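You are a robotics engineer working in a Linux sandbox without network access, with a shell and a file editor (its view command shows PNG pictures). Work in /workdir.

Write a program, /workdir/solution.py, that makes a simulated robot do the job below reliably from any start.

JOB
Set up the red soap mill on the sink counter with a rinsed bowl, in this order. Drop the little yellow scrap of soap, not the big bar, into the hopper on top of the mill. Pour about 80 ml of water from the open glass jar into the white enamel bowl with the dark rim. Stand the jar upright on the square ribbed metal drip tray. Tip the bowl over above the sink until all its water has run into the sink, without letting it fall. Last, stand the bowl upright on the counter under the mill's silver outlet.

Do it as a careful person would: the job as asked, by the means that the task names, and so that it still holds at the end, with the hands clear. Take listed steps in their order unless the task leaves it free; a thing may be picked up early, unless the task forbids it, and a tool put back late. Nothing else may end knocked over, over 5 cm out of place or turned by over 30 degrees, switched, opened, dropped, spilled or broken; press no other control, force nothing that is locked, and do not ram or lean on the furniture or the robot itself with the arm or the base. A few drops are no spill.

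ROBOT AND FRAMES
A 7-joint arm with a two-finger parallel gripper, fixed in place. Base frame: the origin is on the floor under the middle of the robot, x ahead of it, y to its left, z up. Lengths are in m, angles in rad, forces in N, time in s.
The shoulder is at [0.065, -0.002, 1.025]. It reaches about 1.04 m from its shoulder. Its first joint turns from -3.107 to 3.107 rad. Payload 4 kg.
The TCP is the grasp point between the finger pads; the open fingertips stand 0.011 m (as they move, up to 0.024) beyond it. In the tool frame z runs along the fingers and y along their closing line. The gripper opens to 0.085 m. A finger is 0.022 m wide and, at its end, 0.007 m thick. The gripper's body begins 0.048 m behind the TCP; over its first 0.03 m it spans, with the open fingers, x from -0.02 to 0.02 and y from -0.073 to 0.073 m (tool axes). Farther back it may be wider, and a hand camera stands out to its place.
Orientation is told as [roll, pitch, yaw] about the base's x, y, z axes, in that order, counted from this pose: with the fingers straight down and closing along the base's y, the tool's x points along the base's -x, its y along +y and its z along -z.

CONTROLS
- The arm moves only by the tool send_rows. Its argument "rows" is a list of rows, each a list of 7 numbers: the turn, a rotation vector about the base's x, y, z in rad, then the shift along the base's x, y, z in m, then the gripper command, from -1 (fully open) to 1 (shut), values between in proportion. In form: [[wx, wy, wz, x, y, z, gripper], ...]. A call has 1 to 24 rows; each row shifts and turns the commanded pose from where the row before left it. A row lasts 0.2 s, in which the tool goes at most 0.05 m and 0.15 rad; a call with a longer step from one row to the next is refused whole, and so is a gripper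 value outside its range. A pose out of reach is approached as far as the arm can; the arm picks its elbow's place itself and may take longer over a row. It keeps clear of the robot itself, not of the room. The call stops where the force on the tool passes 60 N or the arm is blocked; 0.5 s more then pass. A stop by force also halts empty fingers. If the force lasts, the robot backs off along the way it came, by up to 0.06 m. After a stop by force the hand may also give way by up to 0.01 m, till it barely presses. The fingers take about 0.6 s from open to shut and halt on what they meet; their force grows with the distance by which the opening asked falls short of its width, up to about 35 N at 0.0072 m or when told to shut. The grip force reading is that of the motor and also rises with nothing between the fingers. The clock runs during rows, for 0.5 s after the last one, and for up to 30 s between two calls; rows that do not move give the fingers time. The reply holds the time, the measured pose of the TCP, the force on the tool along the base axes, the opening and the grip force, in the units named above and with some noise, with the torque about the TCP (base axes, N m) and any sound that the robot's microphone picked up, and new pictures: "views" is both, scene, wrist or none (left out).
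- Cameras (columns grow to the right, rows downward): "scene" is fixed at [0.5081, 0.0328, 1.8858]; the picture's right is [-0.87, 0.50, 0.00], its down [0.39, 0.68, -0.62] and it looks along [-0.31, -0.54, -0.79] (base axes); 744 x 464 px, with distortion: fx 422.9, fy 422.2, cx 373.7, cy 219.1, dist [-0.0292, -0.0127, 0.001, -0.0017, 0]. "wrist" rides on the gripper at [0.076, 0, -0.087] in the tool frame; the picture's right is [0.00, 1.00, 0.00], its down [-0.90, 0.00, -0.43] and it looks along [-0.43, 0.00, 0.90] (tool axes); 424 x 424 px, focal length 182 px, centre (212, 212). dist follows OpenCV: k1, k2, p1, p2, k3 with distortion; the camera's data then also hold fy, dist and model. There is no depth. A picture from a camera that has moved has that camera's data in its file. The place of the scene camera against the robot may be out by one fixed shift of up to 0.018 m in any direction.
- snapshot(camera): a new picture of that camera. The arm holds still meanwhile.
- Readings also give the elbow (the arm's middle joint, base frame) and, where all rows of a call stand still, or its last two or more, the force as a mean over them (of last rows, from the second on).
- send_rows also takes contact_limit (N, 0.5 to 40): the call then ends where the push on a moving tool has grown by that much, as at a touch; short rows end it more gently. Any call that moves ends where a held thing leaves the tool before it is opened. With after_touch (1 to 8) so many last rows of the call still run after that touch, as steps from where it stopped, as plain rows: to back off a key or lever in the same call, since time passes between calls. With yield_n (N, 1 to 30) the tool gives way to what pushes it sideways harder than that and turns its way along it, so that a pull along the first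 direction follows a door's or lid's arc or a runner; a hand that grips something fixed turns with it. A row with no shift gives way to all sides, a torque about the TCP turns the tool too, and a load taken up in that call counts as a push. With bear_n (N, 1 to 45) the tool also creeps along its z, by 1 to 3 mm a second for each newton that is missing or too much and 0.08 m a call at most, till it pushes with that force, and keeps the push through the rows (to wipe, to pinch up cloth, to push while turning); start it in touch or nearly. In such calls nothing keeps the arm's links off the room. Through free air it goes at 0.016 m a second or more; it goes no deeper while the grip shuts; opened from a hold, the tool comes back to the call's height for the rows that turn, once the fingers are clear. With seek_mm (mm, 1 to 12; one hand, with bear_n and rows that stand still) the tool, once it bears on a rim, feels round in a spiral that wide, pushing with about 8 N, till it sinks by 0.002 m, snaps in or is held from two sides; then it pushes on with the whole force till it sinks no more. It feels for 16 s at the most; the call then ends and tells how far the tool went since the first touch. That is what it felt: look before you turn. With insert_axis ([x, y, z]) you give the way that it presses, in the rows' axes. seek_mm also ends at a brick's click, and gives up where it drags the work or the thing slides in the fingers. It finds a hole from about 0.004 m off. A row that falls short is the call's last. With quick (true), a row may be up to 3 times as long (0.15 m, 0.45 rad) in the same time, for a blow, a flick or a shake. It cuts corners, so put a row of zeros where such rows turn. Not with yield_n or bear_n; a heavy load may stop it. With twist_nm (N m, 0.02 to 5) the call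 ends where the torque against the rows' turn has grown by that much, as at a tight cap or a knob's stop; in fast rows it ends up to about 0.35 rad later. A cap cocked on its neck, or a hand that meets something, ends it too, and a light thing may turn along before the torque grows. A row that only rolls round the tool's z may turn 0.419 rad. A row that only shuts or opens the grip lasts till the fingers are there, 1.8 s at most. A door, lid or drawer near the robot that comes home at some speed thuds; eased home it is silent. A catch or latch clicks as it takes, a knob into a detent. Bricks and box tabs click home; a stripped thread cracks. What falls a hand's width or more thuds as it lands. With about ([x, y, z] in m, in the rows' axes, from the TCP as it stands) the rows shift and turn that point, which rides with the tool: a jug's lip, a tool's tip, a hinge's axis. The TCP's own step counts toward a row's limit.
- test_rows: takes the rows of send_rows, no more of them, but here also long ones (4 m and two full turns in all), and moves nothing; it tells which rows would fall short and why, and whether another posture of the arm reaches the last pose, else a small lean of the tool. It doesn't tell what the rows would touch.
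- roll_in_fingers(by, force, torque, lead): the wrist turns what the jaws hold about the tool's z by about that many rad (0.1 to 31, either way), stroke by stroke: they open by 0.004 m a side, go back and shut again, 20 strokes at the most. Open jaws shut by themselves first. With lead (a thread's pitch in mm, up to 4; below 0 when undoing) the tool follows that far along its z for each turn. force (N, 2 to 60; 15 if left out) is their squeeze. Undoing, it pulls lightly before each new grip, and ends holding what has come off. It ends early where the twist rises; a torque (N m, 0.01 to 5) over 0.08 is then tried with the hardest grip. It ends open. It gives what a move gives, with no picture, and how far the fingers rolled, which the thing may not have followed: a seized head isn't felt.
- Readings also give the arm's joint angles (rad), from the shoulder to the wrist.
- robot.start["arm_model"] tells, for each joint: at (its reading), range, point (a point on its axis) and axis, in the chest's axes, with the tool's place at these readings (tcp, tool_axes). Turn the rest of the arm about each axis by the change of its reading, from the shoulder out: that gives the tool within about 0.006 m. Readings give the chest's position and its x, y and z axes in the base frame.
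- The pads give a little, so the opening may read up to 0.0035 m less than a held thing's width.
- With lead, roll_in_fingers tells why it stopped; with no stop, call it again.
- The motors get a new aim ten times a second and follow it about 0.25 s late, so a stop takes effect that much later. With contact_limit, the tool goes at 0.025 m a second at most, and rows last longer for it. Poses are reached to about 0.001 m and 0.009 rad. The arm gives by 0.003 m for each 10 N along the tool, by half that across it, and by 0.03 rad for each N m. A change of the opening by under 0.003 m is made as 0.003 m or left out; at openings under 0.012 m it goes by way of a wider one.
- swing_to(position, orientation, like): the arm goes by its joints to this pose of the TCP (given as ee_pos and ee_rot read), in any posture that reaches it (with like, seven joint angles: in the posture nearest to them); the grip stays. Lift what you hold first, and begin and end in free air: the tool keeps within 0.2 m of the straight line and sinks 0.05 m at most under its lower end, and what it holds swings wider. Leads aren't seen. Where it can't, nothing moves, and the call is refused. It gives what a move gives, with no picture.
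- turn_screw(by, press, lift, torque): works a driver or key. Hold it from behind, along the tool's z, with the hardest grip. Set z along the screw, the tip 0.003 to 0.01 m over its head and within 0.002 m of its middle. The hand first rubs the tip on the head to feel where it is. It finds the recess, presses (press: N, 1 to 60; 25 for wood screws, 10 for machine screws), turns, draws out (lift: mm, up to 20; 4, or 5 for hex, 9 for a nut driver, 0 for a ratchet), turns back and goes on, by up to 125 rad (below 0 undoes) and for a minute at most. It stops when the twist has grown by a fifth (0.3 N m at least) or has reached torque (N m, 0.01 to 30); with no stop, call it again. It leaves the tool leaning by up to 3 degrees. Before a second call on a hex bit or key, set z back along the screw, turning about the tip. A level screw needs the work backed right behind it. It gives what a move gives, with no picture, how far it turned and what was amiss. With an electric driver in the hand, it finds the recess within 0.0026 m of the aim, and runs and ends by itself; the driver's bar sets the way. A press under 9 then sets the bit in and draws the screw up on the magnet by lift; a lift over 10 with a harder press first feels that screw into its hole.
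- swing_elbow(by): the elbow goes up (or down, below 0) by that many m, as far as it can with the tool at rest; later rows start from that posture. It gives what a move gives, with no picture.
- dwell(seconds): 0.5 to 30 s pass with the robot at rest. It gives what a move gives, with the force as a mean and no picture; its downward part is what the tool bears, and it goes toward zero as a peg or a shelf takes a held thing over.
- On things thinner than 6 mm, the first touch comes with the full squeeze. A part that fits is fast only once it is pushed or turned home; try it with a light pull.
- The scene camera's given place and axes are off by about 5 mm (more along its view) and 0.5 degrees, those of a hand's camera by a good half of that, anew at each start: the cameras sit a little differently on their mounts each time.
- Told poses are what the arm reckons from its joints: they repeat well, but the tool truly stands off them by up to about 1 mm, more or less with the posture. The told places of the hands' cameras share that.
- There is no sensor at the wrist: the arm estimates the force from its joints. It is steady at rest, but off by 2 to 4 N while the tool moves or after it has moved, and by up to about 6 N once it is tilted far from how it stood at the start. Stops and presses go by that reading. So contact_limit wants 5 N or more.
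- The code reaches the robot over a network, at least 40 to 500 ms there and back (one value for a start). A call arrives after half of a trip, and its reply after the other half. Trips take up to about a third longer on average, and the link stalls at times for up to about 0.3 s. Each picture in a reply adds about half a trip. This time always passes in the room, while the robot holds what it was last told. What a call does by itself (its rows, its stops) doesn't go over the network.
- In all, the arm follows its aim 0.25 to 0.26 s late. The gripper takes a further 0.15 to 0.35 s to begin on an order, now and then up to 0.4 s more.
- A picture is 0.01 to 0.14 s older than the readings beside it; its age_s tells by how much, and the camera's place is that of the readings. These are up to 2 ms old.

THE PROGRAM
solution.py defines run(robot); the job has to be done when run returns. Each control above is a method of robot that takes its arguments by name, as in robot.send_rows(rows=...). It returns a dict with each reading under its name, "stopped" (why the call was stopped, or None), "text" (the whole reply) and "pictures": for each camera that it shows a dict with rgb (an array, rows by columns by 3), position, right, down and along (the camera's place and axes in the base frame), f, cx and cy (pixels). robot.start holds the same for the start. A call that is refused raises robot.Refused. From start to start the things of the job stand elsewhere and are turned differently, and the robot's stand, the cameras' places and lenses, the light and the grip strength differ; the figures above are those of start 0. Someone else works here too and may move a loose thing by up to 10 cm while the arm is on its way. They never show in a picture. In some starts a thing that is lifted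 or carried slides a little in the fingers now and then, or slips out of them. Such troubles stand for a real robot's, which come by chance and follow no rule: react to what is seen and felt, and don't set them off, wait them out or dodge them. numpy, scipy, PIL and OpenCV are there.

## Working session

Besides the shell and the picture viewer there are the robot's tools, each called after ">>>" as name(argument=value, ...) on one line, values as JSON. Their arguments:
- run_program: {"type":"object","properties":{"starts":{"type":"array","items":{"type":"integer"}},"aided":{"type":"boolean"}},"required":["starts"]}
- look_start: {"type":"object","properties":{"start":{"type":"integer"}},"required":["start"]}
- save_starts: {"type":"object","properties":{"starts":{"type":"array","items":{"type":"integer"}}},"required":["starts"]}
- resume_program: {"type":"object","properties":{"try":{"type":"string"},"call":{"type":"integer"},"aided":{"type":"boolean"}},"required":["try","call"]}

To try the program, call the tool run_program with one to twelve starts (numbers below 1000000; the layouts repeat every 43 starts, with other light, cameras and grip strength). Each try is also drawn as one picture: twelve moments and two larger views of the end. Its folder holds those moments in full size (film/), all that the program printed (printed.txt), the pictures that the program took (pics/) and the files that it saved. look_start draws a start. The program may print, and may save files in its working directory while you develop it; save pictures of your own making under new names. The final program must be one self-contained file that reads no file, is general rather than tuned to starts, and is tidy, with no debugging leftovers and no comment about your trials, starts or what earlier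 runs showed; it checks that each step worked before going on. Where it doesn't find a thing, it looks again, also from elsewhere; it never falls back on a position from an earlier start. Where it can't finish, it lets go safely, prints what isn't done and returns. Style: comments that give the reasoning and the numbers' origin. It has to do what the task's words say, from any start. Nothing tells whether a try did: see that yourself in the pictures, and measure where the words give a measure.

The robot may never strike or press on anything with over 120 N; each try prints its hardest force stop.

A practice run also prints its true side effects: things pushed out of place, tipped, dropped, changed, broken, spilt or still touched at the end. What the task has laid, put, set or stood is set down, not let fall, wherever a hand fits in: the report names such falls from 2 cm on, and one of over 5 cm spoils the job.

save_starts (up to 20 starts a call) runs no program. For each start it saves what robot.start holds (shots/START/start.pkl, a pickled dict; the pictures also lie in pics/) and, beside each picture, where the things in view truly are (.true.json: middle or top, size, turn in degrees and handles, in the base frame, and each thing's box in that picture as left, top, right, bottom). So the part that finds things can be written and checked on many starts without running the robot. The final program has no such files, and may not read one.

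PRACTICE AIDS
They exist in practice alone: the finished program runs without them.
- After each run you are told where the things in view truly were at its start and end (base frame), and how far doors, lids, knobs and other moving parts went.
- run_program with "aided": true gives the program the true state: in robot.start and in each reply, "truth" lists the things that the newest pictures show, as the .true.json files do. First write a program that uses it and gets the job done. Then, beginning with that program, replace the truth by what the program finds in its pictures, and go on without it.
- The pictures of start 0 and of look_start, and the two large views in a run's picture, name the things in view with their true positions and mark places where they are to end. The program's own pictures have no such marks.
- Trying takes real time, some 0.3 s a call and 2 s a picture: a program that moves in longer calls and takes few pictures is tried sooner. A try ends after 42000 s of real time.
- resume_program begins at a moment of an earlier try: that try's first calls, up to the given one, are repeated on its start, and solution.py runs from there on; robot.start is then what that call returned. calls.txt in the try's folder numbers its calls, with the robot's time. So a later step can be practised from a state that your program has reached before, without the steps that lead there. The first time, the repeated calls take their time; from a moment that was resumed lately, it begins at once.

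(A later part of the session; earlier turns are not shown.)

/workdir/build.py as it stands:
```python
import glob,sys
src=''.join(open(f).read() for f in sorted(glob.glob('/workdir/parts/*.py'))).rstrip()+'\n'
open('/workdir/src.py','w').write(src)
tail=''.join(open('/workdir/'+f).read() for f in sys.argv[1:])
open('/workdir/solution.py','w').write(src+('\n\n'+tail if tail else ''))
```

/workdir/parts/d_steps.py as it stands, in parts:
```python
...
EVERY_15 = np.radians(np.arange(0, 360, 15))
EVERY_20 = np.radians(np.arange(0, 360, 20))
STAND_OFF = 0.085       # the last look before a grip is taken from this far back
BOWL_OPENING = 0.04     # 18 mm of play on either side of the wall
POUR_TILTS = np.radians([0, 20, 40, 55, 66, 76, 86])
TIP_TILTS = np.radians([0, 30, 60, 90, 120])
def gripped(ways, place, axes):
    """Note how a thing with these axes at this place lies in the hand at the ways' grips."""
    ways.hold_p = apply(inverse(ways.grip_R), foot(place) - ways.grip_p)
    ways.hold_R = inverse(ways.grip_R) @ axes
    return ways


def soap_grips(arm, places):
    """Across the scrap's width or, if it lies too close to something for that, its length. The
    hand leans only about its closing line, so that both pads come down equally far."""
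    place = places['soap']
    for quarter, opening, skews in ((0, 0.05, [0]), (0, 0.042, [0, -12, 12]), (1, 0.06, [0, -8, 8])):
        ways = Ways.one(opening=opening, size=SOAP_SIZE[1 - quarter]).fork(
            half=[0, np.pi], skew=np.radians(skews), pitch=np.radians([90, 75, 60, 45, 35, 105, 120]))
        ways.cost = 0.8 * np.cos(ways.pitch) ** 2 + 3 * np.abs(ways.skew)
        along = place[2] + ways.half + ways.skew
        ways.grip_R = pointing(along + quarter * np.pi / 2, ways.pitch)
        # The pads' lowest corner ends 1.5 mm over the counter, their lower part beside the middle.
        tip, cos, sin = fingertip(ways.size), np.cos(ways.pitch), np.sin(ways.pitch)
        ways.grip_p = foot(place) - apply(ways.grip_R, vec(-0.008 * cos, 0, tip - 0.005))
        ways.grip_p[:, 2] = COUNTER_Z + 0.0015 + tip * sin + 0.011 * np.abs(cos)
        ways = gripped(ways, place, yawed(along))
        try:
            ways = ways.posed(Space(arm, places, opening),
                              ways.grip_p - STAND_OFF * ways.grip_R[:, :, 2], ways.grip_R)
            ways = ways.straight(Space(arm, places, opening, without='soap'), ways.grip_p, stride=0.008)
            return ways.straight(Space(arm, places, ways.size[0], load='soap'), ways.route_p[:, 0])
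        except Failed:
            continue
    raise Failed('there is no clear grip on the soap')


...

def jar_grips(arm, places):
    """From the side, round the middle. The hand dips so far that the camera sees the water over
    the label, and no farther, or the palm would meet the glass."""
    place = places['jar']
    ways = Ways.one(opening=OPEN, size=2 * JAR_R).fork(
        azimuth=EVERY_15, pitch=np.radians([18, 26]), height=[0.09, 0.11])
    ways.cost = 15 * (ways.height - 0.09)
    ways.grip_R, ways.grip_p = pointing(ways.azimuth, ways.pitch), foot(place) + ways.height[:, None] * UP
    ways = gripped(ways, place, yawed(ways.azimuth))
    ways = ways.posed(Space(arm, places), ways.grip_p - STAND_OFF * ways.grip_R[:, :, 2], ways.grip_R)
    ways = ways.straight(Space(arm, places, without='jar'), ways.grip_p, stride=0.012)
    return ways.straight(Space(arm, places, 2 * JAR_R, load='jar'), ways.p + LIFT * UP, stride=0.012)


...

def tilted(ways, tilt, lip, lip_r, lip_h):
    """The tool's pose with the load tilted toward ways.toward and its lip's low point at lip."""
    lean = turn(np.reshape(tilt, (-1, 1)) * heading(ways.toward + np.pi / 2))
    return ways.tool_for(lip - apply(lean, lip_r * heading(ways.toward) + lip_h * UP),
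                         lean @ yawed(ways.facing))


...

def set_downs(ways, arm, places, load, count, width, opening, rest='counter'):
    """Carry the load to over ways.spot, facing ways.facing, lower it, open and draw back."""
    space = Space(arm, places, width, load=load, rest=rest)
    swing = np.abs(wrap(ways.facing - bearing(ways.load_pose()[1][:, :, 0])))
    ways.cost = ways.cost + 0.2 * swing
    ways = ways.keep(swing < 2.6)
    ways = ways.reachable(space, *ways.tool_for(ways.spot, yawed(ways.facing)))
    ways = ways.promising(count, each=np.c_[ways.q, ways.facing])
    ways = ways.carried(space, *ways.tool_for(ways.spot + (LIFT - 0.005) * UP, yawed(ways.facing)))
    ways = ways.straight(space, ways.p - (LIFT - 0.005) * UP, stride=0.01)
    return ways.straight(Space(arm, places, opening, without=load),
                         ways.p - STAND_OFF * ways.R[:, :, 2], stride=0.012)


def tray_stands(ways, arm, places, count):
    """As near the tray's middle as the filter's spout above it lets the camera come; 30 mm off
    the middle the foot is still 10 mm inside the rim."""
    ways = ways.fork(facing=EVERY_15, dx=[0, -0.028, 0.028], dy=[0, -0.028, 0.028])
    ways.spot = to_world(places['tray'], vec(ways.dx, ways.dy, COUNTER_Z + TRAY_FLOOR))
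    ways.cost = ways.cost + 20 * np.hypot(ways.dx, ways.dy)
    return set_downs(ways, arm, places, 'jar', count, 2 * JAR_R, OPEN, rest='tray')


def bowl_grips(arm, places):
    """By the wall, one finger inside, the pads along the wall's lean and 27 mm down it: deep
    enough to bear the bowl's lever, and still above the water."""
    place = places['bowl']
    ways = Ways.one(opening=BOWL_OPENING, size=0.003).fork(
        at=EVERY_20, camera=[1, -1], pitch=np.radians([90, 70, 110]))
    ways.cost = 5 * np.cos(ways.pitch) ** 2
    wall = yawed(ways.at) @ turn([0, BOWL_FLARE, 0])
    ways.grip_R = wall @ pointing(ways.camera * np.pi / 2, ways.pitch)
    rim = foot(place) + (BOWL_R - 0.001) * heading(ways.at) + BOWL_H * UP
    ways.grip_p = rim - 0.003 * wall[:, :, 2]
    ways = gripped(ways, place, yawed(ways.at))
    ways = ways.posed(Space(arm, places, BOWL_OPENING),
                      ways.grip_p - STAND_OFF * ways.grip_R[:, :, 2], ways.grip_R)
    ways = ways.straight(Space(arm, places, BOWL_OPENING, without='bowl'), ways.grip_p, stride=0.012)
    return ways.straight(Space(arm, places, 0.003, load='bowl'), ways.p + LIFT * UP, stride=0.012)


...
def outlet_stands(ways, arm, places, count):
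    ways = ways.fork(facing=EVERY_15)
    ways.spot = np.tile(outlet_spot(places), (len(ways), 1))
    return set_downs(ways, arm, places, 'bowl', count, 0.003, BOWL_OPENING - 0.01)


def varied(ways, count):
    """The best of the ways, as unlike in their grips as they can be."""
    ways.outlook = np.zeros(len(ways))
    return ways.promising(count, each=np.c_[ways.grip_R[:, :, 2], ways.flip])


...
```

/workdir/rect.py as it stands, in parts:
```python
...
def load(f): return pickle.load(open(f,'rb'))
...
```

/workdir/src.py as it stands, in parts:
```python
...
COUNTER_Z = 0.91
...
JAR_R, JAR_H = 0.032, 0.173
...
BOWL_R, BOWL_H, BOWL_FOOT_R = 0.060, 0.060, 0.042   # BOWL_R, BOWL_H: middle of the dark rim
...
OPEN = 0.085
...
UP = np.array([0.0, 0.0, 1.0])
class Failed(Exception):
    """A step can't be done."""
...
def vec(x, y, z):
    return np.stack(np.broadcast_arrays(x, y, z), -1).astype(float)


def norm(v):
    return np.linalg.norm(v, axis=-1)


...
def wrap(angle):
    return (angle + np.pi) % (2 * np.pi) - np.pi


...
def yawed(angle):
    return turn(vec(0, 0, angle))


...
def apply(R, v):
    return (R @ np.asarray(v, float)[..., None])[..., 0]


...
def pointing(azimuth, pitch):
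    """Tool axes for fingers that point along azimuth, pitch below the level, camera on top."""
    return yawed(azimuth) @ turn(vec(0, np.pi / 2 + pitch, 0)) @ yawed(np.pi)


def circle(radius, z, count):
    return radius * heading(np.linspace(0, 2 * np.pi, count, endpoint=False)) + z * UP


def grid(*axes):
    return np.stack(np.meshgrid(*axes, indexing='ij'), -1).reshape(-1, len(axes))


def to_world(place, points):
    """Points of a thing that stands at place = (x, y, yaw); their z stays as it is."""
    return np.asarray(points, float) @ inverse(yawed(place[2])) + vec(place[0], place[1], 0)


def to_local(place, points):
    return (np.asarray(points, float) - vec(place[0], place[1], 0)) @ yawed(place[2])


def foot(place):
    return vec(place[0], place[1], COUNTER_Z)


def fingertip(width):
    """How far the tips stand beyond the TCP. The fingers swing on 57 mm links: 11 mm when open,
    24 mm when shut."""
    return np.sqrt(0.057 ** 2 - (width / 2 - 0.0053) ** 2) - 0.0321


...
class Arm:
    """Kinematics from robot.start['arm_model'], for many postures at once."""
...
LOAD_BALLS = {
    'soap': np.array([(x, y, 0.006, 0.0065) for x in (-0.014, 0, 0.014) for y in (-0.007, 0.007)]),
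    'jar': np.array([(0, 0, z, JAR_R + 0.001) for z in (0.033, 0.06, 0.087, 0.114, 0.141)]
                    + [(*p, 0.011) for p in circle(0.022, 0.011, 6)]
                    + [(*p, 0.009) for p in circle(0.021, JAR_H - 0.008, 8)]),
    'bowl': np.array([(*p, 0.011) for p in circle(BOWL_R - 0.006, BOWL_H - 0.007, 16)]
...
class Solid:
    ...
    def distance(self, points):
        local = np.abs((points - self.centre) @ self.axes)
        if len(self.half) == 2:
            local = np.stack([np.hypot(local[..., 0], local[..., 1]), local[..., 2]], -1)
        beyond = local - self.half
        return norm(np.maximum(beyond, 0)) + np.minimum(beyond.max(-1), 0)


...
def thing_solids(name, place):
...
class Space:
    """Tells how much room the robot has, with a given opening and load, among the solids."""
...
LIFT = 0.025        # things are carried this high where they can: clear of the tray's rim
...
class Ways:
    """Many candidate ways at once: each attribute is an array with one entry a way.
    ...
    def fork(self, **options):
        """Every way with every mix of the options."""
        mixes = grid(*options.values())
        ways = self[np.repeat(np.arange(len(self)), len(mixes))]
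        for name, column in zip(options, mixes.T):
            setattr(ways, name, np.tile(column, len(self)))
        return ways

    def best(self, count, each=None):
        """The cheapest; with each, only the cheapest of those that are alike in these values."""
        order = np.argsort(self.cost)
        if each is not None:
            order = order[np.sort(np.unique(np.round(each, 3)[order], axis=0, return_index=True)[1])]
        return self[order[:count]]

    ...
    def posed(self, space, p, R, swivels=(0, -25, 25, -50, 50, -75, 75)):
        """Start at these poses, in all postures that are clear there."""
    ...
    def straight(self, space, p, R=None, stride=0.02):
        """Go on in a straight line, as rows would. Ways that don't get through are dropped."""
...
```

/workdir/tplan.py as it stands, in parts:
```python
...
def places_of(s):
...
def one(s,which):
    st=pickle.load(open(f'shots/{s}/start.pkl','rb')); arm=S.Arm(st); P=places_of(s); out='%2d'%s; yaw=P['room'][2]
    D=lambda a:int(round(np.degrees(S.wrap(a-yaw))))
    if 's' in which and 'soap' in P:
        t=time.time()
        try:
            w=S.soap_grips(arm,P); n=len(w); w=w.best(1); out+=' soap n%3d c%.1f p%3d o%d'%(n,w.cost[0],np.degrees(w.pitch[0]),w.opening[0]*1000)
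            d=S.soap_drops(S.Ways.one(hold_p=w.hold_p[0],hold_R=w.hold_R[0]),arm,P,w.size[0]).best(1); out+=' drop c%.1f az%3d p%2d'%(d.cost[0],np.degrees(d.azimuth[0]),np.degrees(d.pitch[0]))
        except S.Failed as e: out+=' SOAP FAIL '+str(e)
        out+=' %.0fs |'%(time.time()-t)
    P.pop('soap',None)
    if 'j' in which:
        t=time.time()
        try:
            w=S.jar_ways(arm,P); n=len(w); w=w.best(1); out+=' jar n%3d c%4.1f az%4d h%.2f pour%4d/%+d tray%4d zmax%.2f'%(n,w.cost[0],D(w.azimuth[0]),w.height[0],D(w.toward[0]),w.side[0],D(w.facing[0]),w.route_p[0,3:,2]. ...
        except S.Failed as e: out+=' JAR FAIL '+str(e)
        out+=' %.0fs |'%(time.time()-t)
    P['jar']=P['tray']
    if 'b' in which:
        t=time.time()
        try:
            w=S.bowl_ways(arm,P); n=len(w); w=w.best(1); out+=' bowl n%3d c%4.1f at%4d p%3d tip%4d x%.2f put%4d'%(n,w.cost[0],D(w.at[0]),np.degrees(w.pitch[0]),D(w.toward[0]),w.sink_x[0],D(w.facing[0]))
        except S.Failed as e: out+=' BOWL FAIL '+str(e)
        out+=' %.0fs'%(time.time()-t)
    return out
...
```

View /workdir/v/a.png

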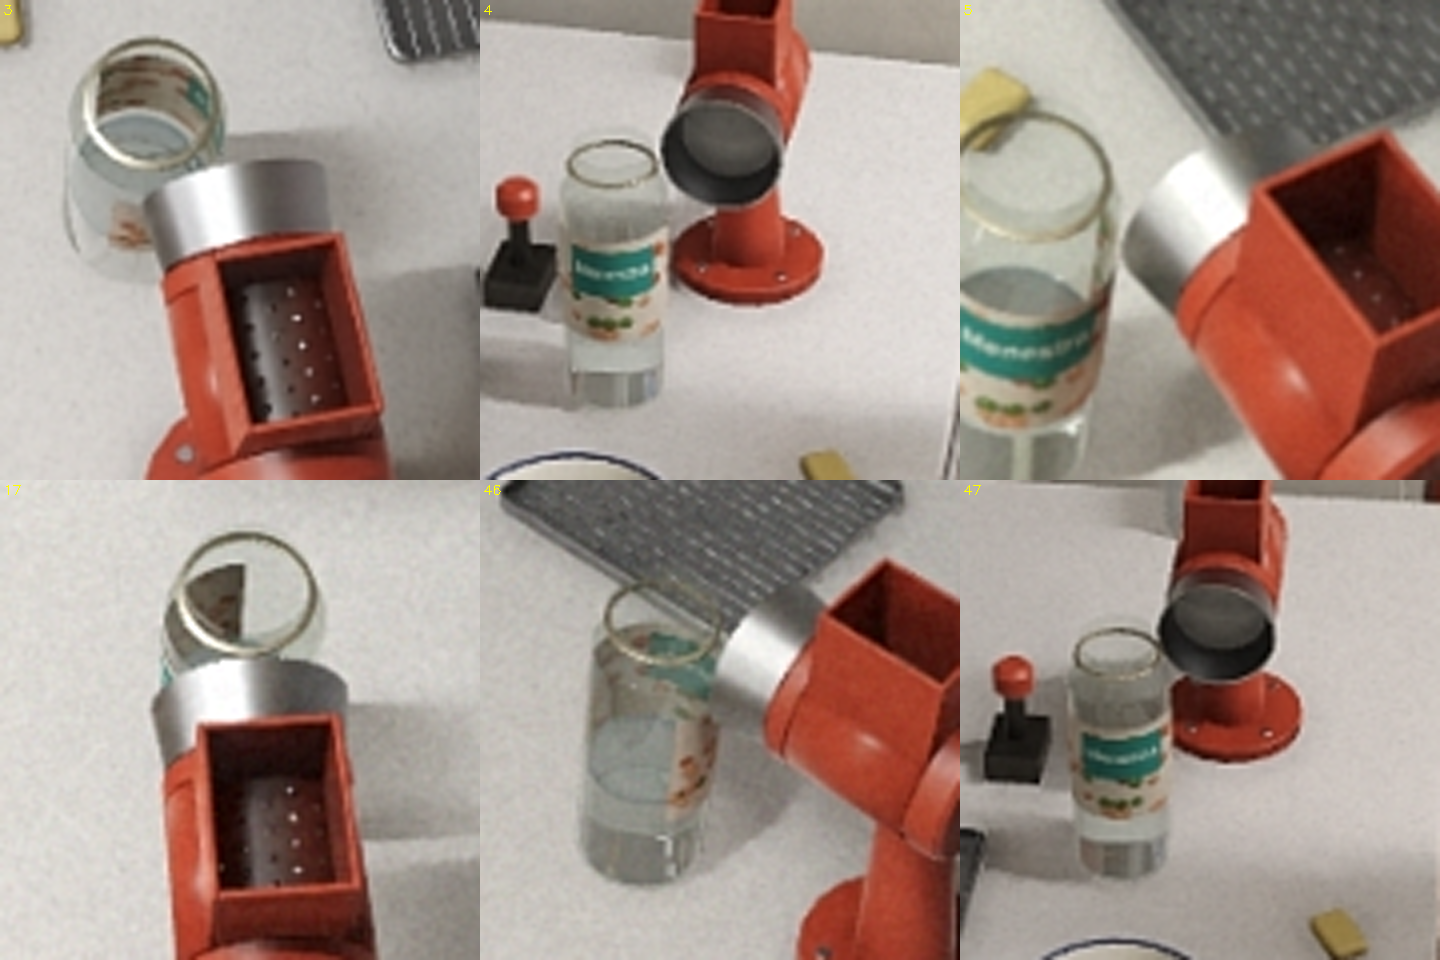

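```bash
cd /workdir && export OMP_NUM_THREADS=1 OPENBLAS_NUM_THREADS=1 && python3 - <<'EOF'
import re
f='parts/d_steps.py'; s=open(f).read()
s=s.replace('''def soap_grips(arm, places):''','''def lifted(ways, arm, places, name):
    """Go in from the stand-off, and lift. A thing that stands against another is first drawn
    away from it, just off the counter, so that it doesn't scrape along."""
    ways = ways.posed(Space(arm, places, ways.opening[0]),
                      ways.grip_p - STAND_OFF * ways.grip_R[:, :, 2], ways.grip_R)
    ways = ways.straight(Space(arm, places, ways.opening[0], without=name), ways.grip_p, stride=0.012)
    space, balls = Space(arm, places, ways.size[0], without=name), LOAD_BALLS[name]
    shifts = np.vstack([np.zeros(3)] + [circle(r, 0, 24) for r in (0.006, 0.012, 0.018, 0.024)])
    centres = (foot(places[name]) + LIFT * UP + shifts)[:, None] + balls[:, :3]
    room = np.min([(solid.distance(centres) - balls[:, 3]).min(1) for solid in space.solids], 0)
    away = shifts[np.argmax(np.minimum(room, 0.008) - 0.1 * norm(shifts))]
    ways = ways.straight(space, ways.p + away + 0.005 * UP, stride=0.012)
    return ways.straight(space, ways.p + (LIFT - 0.005) * UP, stride=0.012)


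def soap_grips(arm, places):''')
old_jar='''    ways = gripped(ways, place, yawed(ways.azimuth))
    ways = ways.posed(Space(arm, places), ways.grip_p - STAND_OFF * ways.grip_R[:, :, 2], ways.grip_R)
    ways = ways.straight(Space(arm, places, without='jar'), ways.grip_p, stride=0.012)
    return ways.straight(Space(arm, places, 2 * JAR_R, load='jar'), ways.p + LIFT * UP, stride=0.012)
'''
assert s.count(old_jar)==2
s=s.replace(old_jar,'''    return lifted(gripped(ways, place, yawed(ways.azimuth)), arm, places, 'jar')
''')
old='''    ways = gripped(ways, place, yawed(ways.at))
    ways = ways.posed(Space(arm, places, BOWL_OPENING),
                      ways.grip_p - STAND_OFF * ways.grip_R[:, :, 2], ways.grip_R)
    ways = ways.straight(Space(arm, places, BOWL_OPENING, without='bowl'), ways.grip_p, stride=0.012)
    return ways.straight(Space(arm, places, 0.003, load='bowl'), ways.p + LIFT * UP, stride=0.012)
'''
assert old in s
s=s.replace(old,'''    return lifted(gripped(ways, place, yawed(ways.at)), arm, places, 'bowl')
''')
s=s.replace('''            return ways.straight(Space(arm, places, ways.size[0], load='soap'), ways.route_p[:, 0])''','''            return ways.straight(Space(arm, places, ways.size[0], without='soap'), ways.route_p[:, 0])''')
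s=s.rstrip()+'''


def spot_stands(ways, arm, places, name, spot):
    ways = ways.fork(facing=EVERY_15)
    ways.spot = np.tile(foot(spot), (len(ways), 1))
    return set_downs(ways, arm, places, name, 150)


def free_spots(arm, places, name, count):
    """Spots on the counter beside the sink with much room round them, 8 cm or more apart."""
    spots = to_world(places['room'], grid(np.arange(0.34, 0.86, 0.02), np.arange(0.08, 0.3, 0.02),
                                          [COUNTER_Z + 0.01]))
    solids = [solid for other, place in places.items() if other not in ('room', name)
              for solid in thing_solids(other, place)]
    room = np.min([solid.distance(spots + z * UP) for solid in solids for z in (0, 0.13)], 0)
    merit = np.minimum(room, 0.16) - 0.05 * norm(spots - foot(places[name]))
    merit[room < LOAD_RADIUS[name] + 0.02] = -np.inf
    for _ in range(count):
        if np.isfinite(merit.max()):
            spot = spots[np.argmax(merit)]
            merit[norm(spots - spot) < 0.08] = -np.inf
            yield vec(spot[0], spot[1], 0)


def clearing(arm, places, wanted, names):
    """Which of these things to move, to which spot and by which grips, so that the wanted step
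    finds a way."""
    for name in names:
        for spot in free_spots(arm, places, name, 5):
            for grips in {'jar': (jar_grips, jar_top_grips), 'bowl': (bowl_grips,)}[name]:
                def ways(arm, places):
                    return spot_stands(varied(grips(arm, places), 30), arm, places, name, spot)
                try:
                    ways(arm, places)
                    wanted(arm, {**places, name: spot})
                    return name, spot, ways
                except Failed:
                    continue
    raise Failed('things stand too close for the hand, and there is no way to make room')
'''
s=s.replace('''def set_downs(ways, arm, places, load, count, width, opening, rest='counter'):
    """Carry the load to over ways.spot, facing ways.facing, lower it, open and draw back."""
    space = Space(arm, places, width, load=load, rest=rest)''','''def set_downs(ways, arm, places, load, count, rest='counter'):
    """Carry the load to over ways.spot, facing ways.facing, lower it, open and draw back."""
    space = Space(arm, places, HELD_WIDTH[load], load=load, rest=rest)''')
s=s.replace("return ways.straight(Space(arm, places, opening, without=load),","return ways.straight(Space(arm, places, RELEASE_WIDTH[load], without=load),")
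s=s.replace("'jar', count, 2 * JAR_R, OPEN, rest='tray')","'jar', count, rest='tray')").replace("'bowl', count, 0.003, BOWL_OPENING - 0.01)","'bowl', count)")
s=s.replace("Space(arm, places, 2 * JAR_R, load='jar')","Space(arm, places, HELD_WIDTH['jar'], load='jar')").replace("Space(arm, places, 0.003, load='bowl')","Space(arm, places, HELD_WIDTH['bowl'], load='bowl')")
s=s.replace("size=2 * JAR_R","size=HELD_WIDTH['jar']").replace("size=0.003","size=HELD_WIDTH['bowl']")
s=s.replace('''POUR_TILTS =''','''HELD_WIDTH = {'jar': 2 * JAR_R, 'bowl': 0.003}
RELEASE_WIDTH = {'jar': OPEN, 'bowl': 0.03}
LOAD_RADIUS = {'jar': JAR_R, 'bowl': BOWL_R}
POUR_TILTS =''',1)
open(f,'w').write(s)
s=open('tplan.py').read()
s=s.replace("except S.Failed as e: out+=' SOAP FAIL '+str(e)","""except S.Failed as e:
            out+=' SOAP FAIL '
            try: n,sp,_=S.clearing(arm,P,S.soap_grips,['jar','bowl']); out+=' clear %s %s'%(n,S.to_local(P['mill'],sp)[:2]); P[n]=sp
            except S.Failed: out+=' NO CLEARING'""")
s=s.replace("except S.Failed as e: out+=' JAR FAIL '+str(e)","""except S.Failed as e:
            out+=' JAR FAIL '
            try: n,sp,_=S.clearing(arm,P,S.jar_ways,['jar','bowl']); out+=' clear %s %s'%(n,S.to_local(P['mill'],sp)[:2]); P[n]=sp
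            except S.Failed: out+=' NO CLEARING'""")
open('tplan.py','w').write(s)
EOF
python3 build.py && time python3 tplan.py sj "[3,4,5,6,17,23,37,38,41,16]"
```

```text
 3 soap n 78 c0.2 p105 o50 drop c0.5 az  0 p29 0s | jar n198 c 5.1 az  30 h0.09 pour 115/-1 tray  15 zmax1.05 7s |
 4 soap n 58 c0.2 p 90 o50 drop c0.5 az  0 p40 0s | jar n174 c 6.6 az -15 h0.09 pour -75/+1 tray  90 zmax1.08 8s |
 5 soap n102 c0.1 p 90 o50 drop c0.5 az  0 p40 0s | jar n163 c 4.8 az  90 h0.09 pour-125/-1 tray 105 zmax1.05 6s |
 6 soap n 68 c0.1 p 90 o50 drop c0.5 az  0 p50 0s | JAR FAIL  NO CLEARING 5s |
17 soap n 60 c0.3 p119 o50 drop c0.5 az  0 p50 0s | jar n 79 c 7.2 az   0 h0.09 pour-115/+1 tray  15 zmax1.05 6s |
23 soap n106 c0.4 p 90 o50 drop c0.5 az  0 p50 0s | JAR FAIL  clear jar [-0.38  0.07] 3s |
37 soap n104 c0.1 p 90 o50 drop c0.5 az  0 p40 0s | jar n158 c 6.0 az  45 h0.11 pour -70/+1 tray  75 zmax1.07 7s |
38 SOAP FAIL  clear jar [-0.38 -0.07] 1s | jar n 63 c 5.9 az 135 h0.11 pour  15/+1 tray  45 zmax1.07 9s |
41 SOAP FAIL  NO CLEARING 10s | jar n117 c 5.4 az  15 h0.11 pour -45/+1 tray  30 zmax1.10 8s |
16 soap n 44 c0.4 p105 o50 drop c0.5 az  0 p50 0s | jar n  9 c 6.9 az  75 h0.09 pour-150/-1 tray 105 zmax1.05 6s |
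real	0m46.688s
user	1m15.625s
sys	0m2.707s
```

```bash
cd /workdir && export OMP_NUM_THREADS=1 OPENBLAS_NUM_THREADS=1 && cat > tmp.py <<'EOF'
from tplan import *
def parts(arm,P,p,R,width,without):
    sp=S.Space(arm,P,width,without=without); out=[]
    c=p+sp.hand[:,:3]@R.T
    for so in sp.solids:
        d=so.distance(c)-sp.hand[:,3]
        if so.name=='counter': d=d[S.PAD_BALLS:]
        out.append((round(float(d.min())*1000),so.name,int(d.argmin())+(10 if so.name=='counter' else 0)))
    return sorted(out)[:3]
s=41; st=pickle.load(open(f'shots/{s}/start.pkl','rb')); arm=S.Arm(st); P=places_of(s); P.pop('jar'); yaw=P['room'][2]
print(S.to_local(P['mill'],S.foot(P['soap'])),np.degrees(P['soap'][2]-yaw))
for az in range(0,360,90):
  for pitch in (90,75,60,45,35):
    R=S.pointing(P['soap'][2]+np.radians(az),np.radians(pitch)); size=0.026 if az%180==0 else 0.04
    tip, cos, sin = S.fingertip(size), np.cos(np.radians(pitch)), np.sin(np.radians(pitch))
    p=S.foot(P['soap'])-R@[-0.008*cos,0,tip-0.005]; p[2]=0.9115+tip*sin+0.011*abs(cos)
    ok=[]
    for pp in (p,p-0.085*R[:,2]):
        w=S.Ways.one()
        try: ok.append(len(w.posed(S.Space(arm,{},0.05),pp[None],R[None])))
        except S.Failed: ok.append(0)
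    print(int(np.degrees(S.wrap(P['soap'][2]+np.radians(az)-yaw))),pitch,ok,parts(arm,P,p,R,size+0.016,'soap'))
s=6; st=pickle.load(open(f'shots/{s}/start.pkl','rb')); arm=S.Arm(st); P=places_of(s); P.pop('soap'); yaw=P['room'][2]
print(S.to_local(P['mill'],S.foot(P['jar'])))
for az in (-30,-15,0,15,30,60,90,120):
  for pitch,h in ((90,0.143),(70,0.143),(55,0.143),(40,0.13),(26,0.11),(18,0.09),(10,0.07)):
    R=S.pointing(yaw+np.radians(az),np.radians(pitch)); p=S.foot(P['jar'])+[0,0,h]
    ok=[]
    for pp in (p,p-0.085*R[:,2]):
        w=S.Ways.one()
        try: ok.append(len(w.posed(S.Space(arm,{},0.05),pp[None],R[None])))
        except S.Failed: ok.append(0)
    r=parts(arm,P,p,R,0.085,'jar')
    if r[0][0]>-8: print(az,pitch,ok,r)
EOF
python3 tmp.py
```

```text
[-0.1   0.13  0.91] 174.0
173 90 [0, 0] [(24, 'pusher', 12), (25, 'pusher', 26), (35, 'counter', 10)]
173 75 [0, 0] [(5, 'pusher', 26), (17, 'pusher', 12), (35, 'counter', 12)]
173 60 [0, 0] [(-14, 'pusher', 26), (9, 'pusher', 12), (31, 'counter', 12)]
173 45 [0, 0] [(-31, 'pusher', 26), (0, 'pusher', 12), (24, 'counter', 12)]
173 35 [0, 0] [(-35, 'pusher', 18), (-6, 'pusher', 12), (18, 'counter', 12)]
-96 90 [0, 0] [(-8, 'mill', 24), (-5, 'pusher', 13), (-3, 'pusher', 9)]
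-96 75 [0, 0] [(-7, 'pusher', 15), (-2, 'pusher', 9), (11, 'dispensers', 30)]
-96 60 [0, 0] [(-30, 'dispensers', 30), (-6, 'pusher', 11), (-3, 'pusher', 9)]
-96 45 [0, 0] [(-35, 'dispensers', 30), (-6, 'pusher', 9), (-5, 'pusher', 11)]
-96 35 [0, 0] [(-33, 'dispensers', 30), (-9, 'pusher', 9), (-2, 'pusher', 11)]
-6 90 [0, 0] [(11, 'pusher', 24), (24, 'pusher', 11), (35, 'counter', 10)]
-6 75 [0, 0] [(27, 'pusher', 1), (31, 'pusher', 24), (35, 'counter', 12)]
-6 60 [0, 0] [(26, 'pusher', 1), (28, 'spout', 30), (31, 'counter', 12)]
-6 45 [0, 0] [(6, 'bowl', 20), (24, 'counter', 12), (24, 'tray', 13)]
-6 35 [0, 0] [(-2, 'bowl', 20), (12, 'bowl', 20), (16, 'tray', 21)]
84 90 [0, 0] [(-5, 'pusher', 10), (-3, 'pusher', 8), (21, 'mill', 20)]
84 75 [0, 0] [(-4, 'mill', 20), (-1, 'pusher', 8), (0, 'pusher', 10)]
84 60 [12, 12] [(-27, 'mill', 28), (-2, 'pusher', 8), (6, 'pusher', 10)]
84 45 [12, 12] [(-30, 'mill', 27), (-1, 'pusher', 8), (14, 'pusher', 10)]
84 35 [13, 13] [(-26, 'mill', 28), (1, 'pusher', 8), (18, 'counter', 12)]
[-0.05  0.08  0.91]
-30 18 [9, 7] [(-1, 'pusher', 7), (7, 'mill', 10), (23, 'spout', 30)]
-15 18 [9, 9] [(-7, 'mill', 10), (1, 'pusher', 7), (46, 'tray', 21)]
-15 10 [9, 9] [(-1, 'pusher', 5), (14, 'mill', 10), (15, 'tray', 21)]
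0 10 [9, 9] [(3, 'pusher', 1), (10, 'mill', 10), (16, 'counter', 20)]
15 10 [9, 8] [(8, 'mill', 14), (11, 'pusher', 1), (16, 'counter', 20)]
30 10 [11, 5] [(-1, 'mill', 24), (1, 'bowl', 30), (16, 'counter', 20)]
60 90 [8, 0] [(0, 'mill', 12), (0, 'mill', 12), (31, 'mill', 2)]
90 90 [11, 0] [(10, 'mill', 20), (24, 'mill', 12), (47, 'mill', 2)]
120 90 [11, 0] [(1, 'mill', 13), (9, 'mill', 21), (54, 'pusher', 0)]
```

```bash
cd /workdir && export OMP_NUM_THREADS=1 OPENBLAS_NUM_THREADS=1 && python3 - <<'EOF'
import re
f='parts/d_steps.py'; s=open(f).read()
a=s.index('def jar_grips'); b=s.index('def tilted')
s=s[:a]+'''def jar_grips(arm, places, styles=POURING_GRIPS):
    place = places['jar']
    ways = Ways.one(opening=OPEN, size=HELD_WIDTH['jar']).fork(azimuth=EVERY_15, style=range(len(styles)))
    ways.pitch, ways.height, ways.cost = np.array(styles)[ways.style.astype(int)].T
    ways.grip_R = pointing(ways.azimuth, np.radians(ways.pitch))
    ways.grip_p = foot(place) + ways.height[:, None] * UP
    return lifted(gripped(ways, place, yawed(ways.azimuth)), arm, places, 'jar')


'''+s[b:]
s=s.replace('''POUR_TILTS =''','''# Grips on the jar: the hand's dip in degrees, the height on the jar, the cost. For pouring the hand
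# dips so far that the camera sees the water over the label, and no farther, or the palm would meet
# the glass. The other grips serve only to move the jar out of a tight place.
POURING_GRIPS = [(18, 0.09, 0), (26, 0.09, 0), (18, 0.11, 0.3), (26, 0.11, 0.3)]
MOVING_GRIPS = [(18, 0.09, 0), (26, 0.11, 0), (10, 0.07, 0.3), (10, 0.1, 0.3), (45, 0.135, 0.3),
                (65, 0.143, 0.3), (80, 0.143, 0.3), (90, 0.143, 0.3)]
POUR_TILTS =''',1)
s=s.replace('''            for grips in {'jar': (jar_grips, jar_top_grips), 'bowl': (bowl_grips,)}[name]:
                def ways(arm, places):
                    return spot_stands(varied(grips(arm, places), 30), arm, places, name, spot)
                try:
                    ways(arm, places)
                    wanted(arm, {**places, name: spot})
                    return name, spot, ways
                except Failed:
                    continue
''','''            def ways(arm, places):
                grips = jar_grips(arm, places, MOVING_GRIPS) if name == 'jar' else bowl_grips(arm, places)
                return spot_stands(varied(grips, 30), arm, places, name, spot)
            try:
                ways(arm, places)
                wanted(arm, {**places, name: spot})
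                return name, spot, ways
            except Failed:
                continue
''')
s=s.replace("for quarter, opening, skews in ((0, 0.05, [0]), (0, 0.042, [0, -12, 12]), (1, 0.06, [0, -8, 8])):",
"for quarter, opening, skews in ((0, 0.05, [0]), (0, 0.042, [0, -12, 12]), (1, 0.06, [0, -8, 8]),\n                                    (0, 0.058, [-20, 20, -30, 30])):")
open(f,'w').write(s)
EOF
python3 build.py && time python3 tplan.py sj "[6,23,38,41]"
```

```text
 6 soap n 68 c0.1 p 90 o50 drop c0.5 az  0 p50 0s | JAR FAIL  NO CLEARING 5s |
23 soap n106 c0.4 p 90 o50 drop c0.5 az  0 p50 0s | JAR FAIL  clear jar [-0.38  0.07] 3s |
38 SOAP FAIL  clear jar [-0.38 -0.07] 1s | jar n 63 c 5.9 az 135 h0.11 pour  15/+1 tray  45 zmax1.07 9s |
41 SOAP FAIL  clear jar [-0.22 -0.07] 1s | jar n116 c 6.2 az -30 h0.11 pour -65/+1 tray  30 zmax1.11 8s |
real	0m14.931s
user	0m27.068s
sys	0m1.089s
```

```bash
cd /workdir && export OMP_NUM_THREADS=1 OPENBLAS_NUM_THREADS=1 && cat > tmp.py <<'EOF'
from tplan import *
import traceback
s=6; st=pickle.load(open(f'shots/{s}/start.pkl','rb')); arm=S.Arm(st); P=places_of(s); P.pop('soap'); yaw=P['room'][2]
print(S.to_local(P['mill'],S.foot(P['jar'])))
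k=S.Ways.keep
def keep(self,a):
    print('keep',len(a),a.sum(),[f.name+':%d'%f.lineno for f in traceback.extract_stack()[-4:-1]], sorted(set(zip(np.degrees(S.wrap(self.azimuth[a]-yaw)).round(),self.pitch[a])))[:6] if a.sum()<60 else ''); return k(self,a)
S.Ways.keep=keep
try: w=S.jar_grips(arm,P,S.MOVING_GRIPS)
except S.Failed: print('no')
else:
    sp=next(S.free_spots(arm,P,'jar',1)); print(S.to_local(P['mill'],sp))
    S.spot_stands(w,arm,P,'jar',sp)
EOF
python3 tmp.py 2>&1 | cut -c1-260 | sed 's/np.float64//g'
```

```text
[-0.05  0.08  0.91]
keep 2688 294 ['jar_grips:654', 'lifted:591', 'posed:436'] 
keep 294 8 ['jar_grips:654', 'lifted:593', 'straight:465'] [((15.0), (10.0))]
keep 8 8 ['jar_grips:654', 'lifted:599', 'straight:465'] [((15.0), (10.0))]
keep 8 0 ['jar_grips:654', 'lifted:600', 'straight:465'] []
no
```

```bash
cd /workdir && export OMP_NUM_THREADS=1 OPENBLAS_NUM_THREADS=1 && python3 - <<'EOF'
import re
f='parts/d_steps.py'; s=open(f).read()
a=s.index('def lifted'); b=s.index('def soap_grips')
s=s[:a]+'''def stand_off(p, R):
    """Back from a grip along the fingers. Going up from a high grip soon ends the arm's reach."""
    back = np.where((p[..., 2] > COUNTER_Z + 0.13) & (R[..., 2, 2] < -0.85), 0.06, 0.085)
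    return p - back[..., None] * R[..., 2]


def lifted(ways, arm, places, name):
    """Go in from the stand-off, and lift. Just off the counter, a thing that stands against another
    is first drawn away from it, and fingers that lie under the mill are drawn out."""
    ways = ways.posed(Space(arm, places, ways.opening[0]), stand_off(ways.grip_p, ways.grip_R), ways.grip_R)
    ways = ways.straight(Space(arm, places, ways.opening[0], without=name), ways.grip_p, stride=0.012)
    space, balls = Space(arm, places, ways.size[0], load=name), LOAD_BALLS[name]
    shifts = np.vstack([np.zeros(3)] + [circle(r, 0, 24) for r in (0.006, 0.012, 0.018, 0.024)])
    centres = (foot(places[name]) + shifts)[:, None] + balls[:, :3]
    room = np.min([(solid.distance(centres + z * UP) - balls[:, 3]).min(1) for z in (0.005, LIFT)
                   for solid in space.solids if solid.name not in ('counter', 'tray')], 0)
    away = shifts[np.argmax(np.minimum(room, 0.008) - 0.1 * norm(shifts))]
    ways = ways.straight(Space(arm, places, ways.size[0], without=name), ways.p + away + 0.005 * UP)
    ways.origin = np.arange(len(ways))
    ways = ways.fork(back=[0, 0.06])
    ways.cost = ways.cost + 10 * ways.back
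    ways = ways.straight(space, ways.p - ways.back[:, None] * ways.R[:, :, 2] * [1, 1, 0], stride=0.012)
    ways = ways.straight(Space(arm, places, ways.size[0], load=name, rest='tray'),
                         ways.p + (LIFT - 0.005) * UP, stride=0.012)
    return ways.best(len(ways), each=ways.origin[:, None])


'''+s[b:]
s=s.replace('''            ways = ways.posed(Space(arm, places, opening),
                              ways.grip_p - STAND_OFF * ways.grip_R[:, :, 2], ways.grip_R)''','''            ways = ways.posed(Space(arm, places, opening), stand_off(ways.grip_p, ways.grip_R), ways.grip_R)''')
s=s.replace("ways.p - STAND_OFF * ways.R[:, :, 2], stride=0.012)","stand_off(ways.p, ways.R), stride=0.012)")
s=s.replace("STAND_OFF = 0.085       # the last look before a grip is taken from this far back\n","")
open(f,'w').write(s)
EOF
grep -n STAND_OFF parts/*; python3 build.py && time python3 tplan.py sj "[6,23,3,17]"
```

```text
 6 soap n 68 c0.1 p 90 o50 drop c0.5 az  0 p50 0s | JAR FAIL  NO CLEARING 6s |
23 soap n106 c0.4 p 90 o50 drop c0.5 az  0 p50 0s | JAR FAIL  clear jar [-0.38  0.07] 4s |
 3 soap n 78 c0.2 p105 o50 drop c0.5 az  0 p29 0s | jar n196 c 5.5 az  30 h0.09 pour 115/-1 tray  15 zmax1.05 7s |
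17 soap n 60 c0.3 p119 o50 drop c0.5 az  0 p50 0s | jar n 91 c 7.6 az   0 h0.09 pour-115/+1 tray  15 zmax1.05 8s |
real	0m15.229s
user	0m24.982s
sys	0m1.132s
```

```bash
cd /workdir && export OMP_NUM_THREADS=1 OPENBLAS_NUM_THREADS=1 && python3 tmp.py 2>&1 | cut -c1-260 | sed 's/np.float64//g' | head -30; sed -n 1,60p <(grep -n "" src.py | sed -n '598,625p')
```

```text
[-0.05  0.08  0.91]
keep 2688 313 ['jar_grips:664', 'lifted:596', 'posed:436'] 
keep 313 8 ['jar_grips:664', 'lifted:597', 'straight:465'] [((15.0), (10.0))]
keep 8 8 ['jar_grips:664', 'lifted:604', 'straight:465'] [((15.0), (10.0))]
keep 16 8 ['jar_grips:664', 'lifted:608', 'straight:465'] [((15.0), (10.0))]
keep 8 0 ['jar_grips:664', 'lifted:609', 'straight:465'] []
no
598:    space, balls = Space(arm, places, ways.size[0], load=name), LOAD_BALLS[name]
599:    shifts = np.vstack([np.zeros(3)] + [circle(r, 0, 24) for r in (0.006, 0.012, 0.018, 0.024)])
600:    centres = (foot(places[name]) + shifts)[:, None] + balls[:, :3]
601:    room = np.min([(solid.distance(centres + z * UP) - balls[:, 3]).min(1) for z in (0.005, LIFT)
602:                   for solid in space.solids if solid.name not in ('counter', 'tray')], 0)
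603:    away = shifts[np.argmax(np.minimum(room, 0.008) - 0.1 * norm(shifts))]
604:    ways = ways.straight(Space(arm, places, ways.size[0], without=name), ways.p + away + 0.005 * UP)
605:    ways.origin = np.arange(len(ways))
606:    ways = ways.fork(back=[0, 0.06])
607:    ways.cost = ways.cost + 10 * ways.back
608:    ways = ways.straight(space, ways.p - ways.back[:, None] * ways.R[:, :, 2] * [1, 1, 0], stride=0.012)
609:    ways = ways.straight(Space(arm, places, ways.size[0], load=name, rest='tray'),
610:                         ways.p + (LIFT - 0.005) * UP, stride=0.012)
611:    return ways.best(len(ways), each=ways.origin[:, None])
612:
613:
614:def soap_grips(arm, places):
615:    """Across the scrap's width or, if it lies too close to something for that, its length. The
616:    hand leans only about its closing line, so that both pads come down equally far."""
617:    place = places['soap']
618:    for quarter, opening, skews in ((0, 0.05, [0]), (0, 0.042, [0, -12, 12]), (1, 0.06, [0, -8, 8]),
619:                                    (0, 0.058, [-20, 20, -30, 30])):
620:        ways = Ways.one(opening=opening, size=SOAP_SIZE[1 - quarter]).fork(
621:            half=[0, np.pi], skew=np.radians(skews), pitch=np.radians([90, 75, 60, 45, 35, 105, 120]))
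622:        ways.cost = 0.8 * np.cos(ways.pitch) ** 2 + 3 * np.abs(ways.skew)
623:        along = place[2] + ways.half + ways.skew
624:        ways.grip_R = pointing(along + quarter * np.pi / 2, ways.pitch)
625:        # The pads' lowest corner ends 1.5 mm over the counter, their lower part beside the middle.
```

```bash
cd /workdir && export OMP_NUM_THREADS=1 OPENBLAS_NUM_THREADS=1 && python3 - <<'EOF'
import re
f='parts/d_steps.py'; s=open(f).read()
s=s.replace('''    ways = ways.fork(back=[0, 0.06])
    ways.cost = ways.cost + 10 * ways.back
    ways = ways.straight(space, ways.p - ways.back[:, None] * ways.R[:, :, 2] * [1, 1, 0], stride=0.012)
''','''    ways = ways.fork(back=[0, 0.06], veer=[0, -0.45, 0.45])
    ways = ways[(ways.back > 0) | (ways.veer == 0)]
    ways.cost = ways.cost + 10 * ways.back
    drawn = apply(yawed(ways.veer), ways.back[:, None] * ways.R[:, :, 2] * [1, 1, 0])
    ways = ways.straight(space, ways.p - drawn, stride=0.012)
''')
open(f,'w').write(s)
EOF
python3 build.py && time python3 tplan.py j "[6,23]"
```

```text
 6 JAR FAIL  clear jar [-0.38  0.07] 9s |
23 JAR FAIL  clear jar [-0.38  0.07] 4s |
real	0m9.873s
user	0m12.474s
sys	0m0.655s
```

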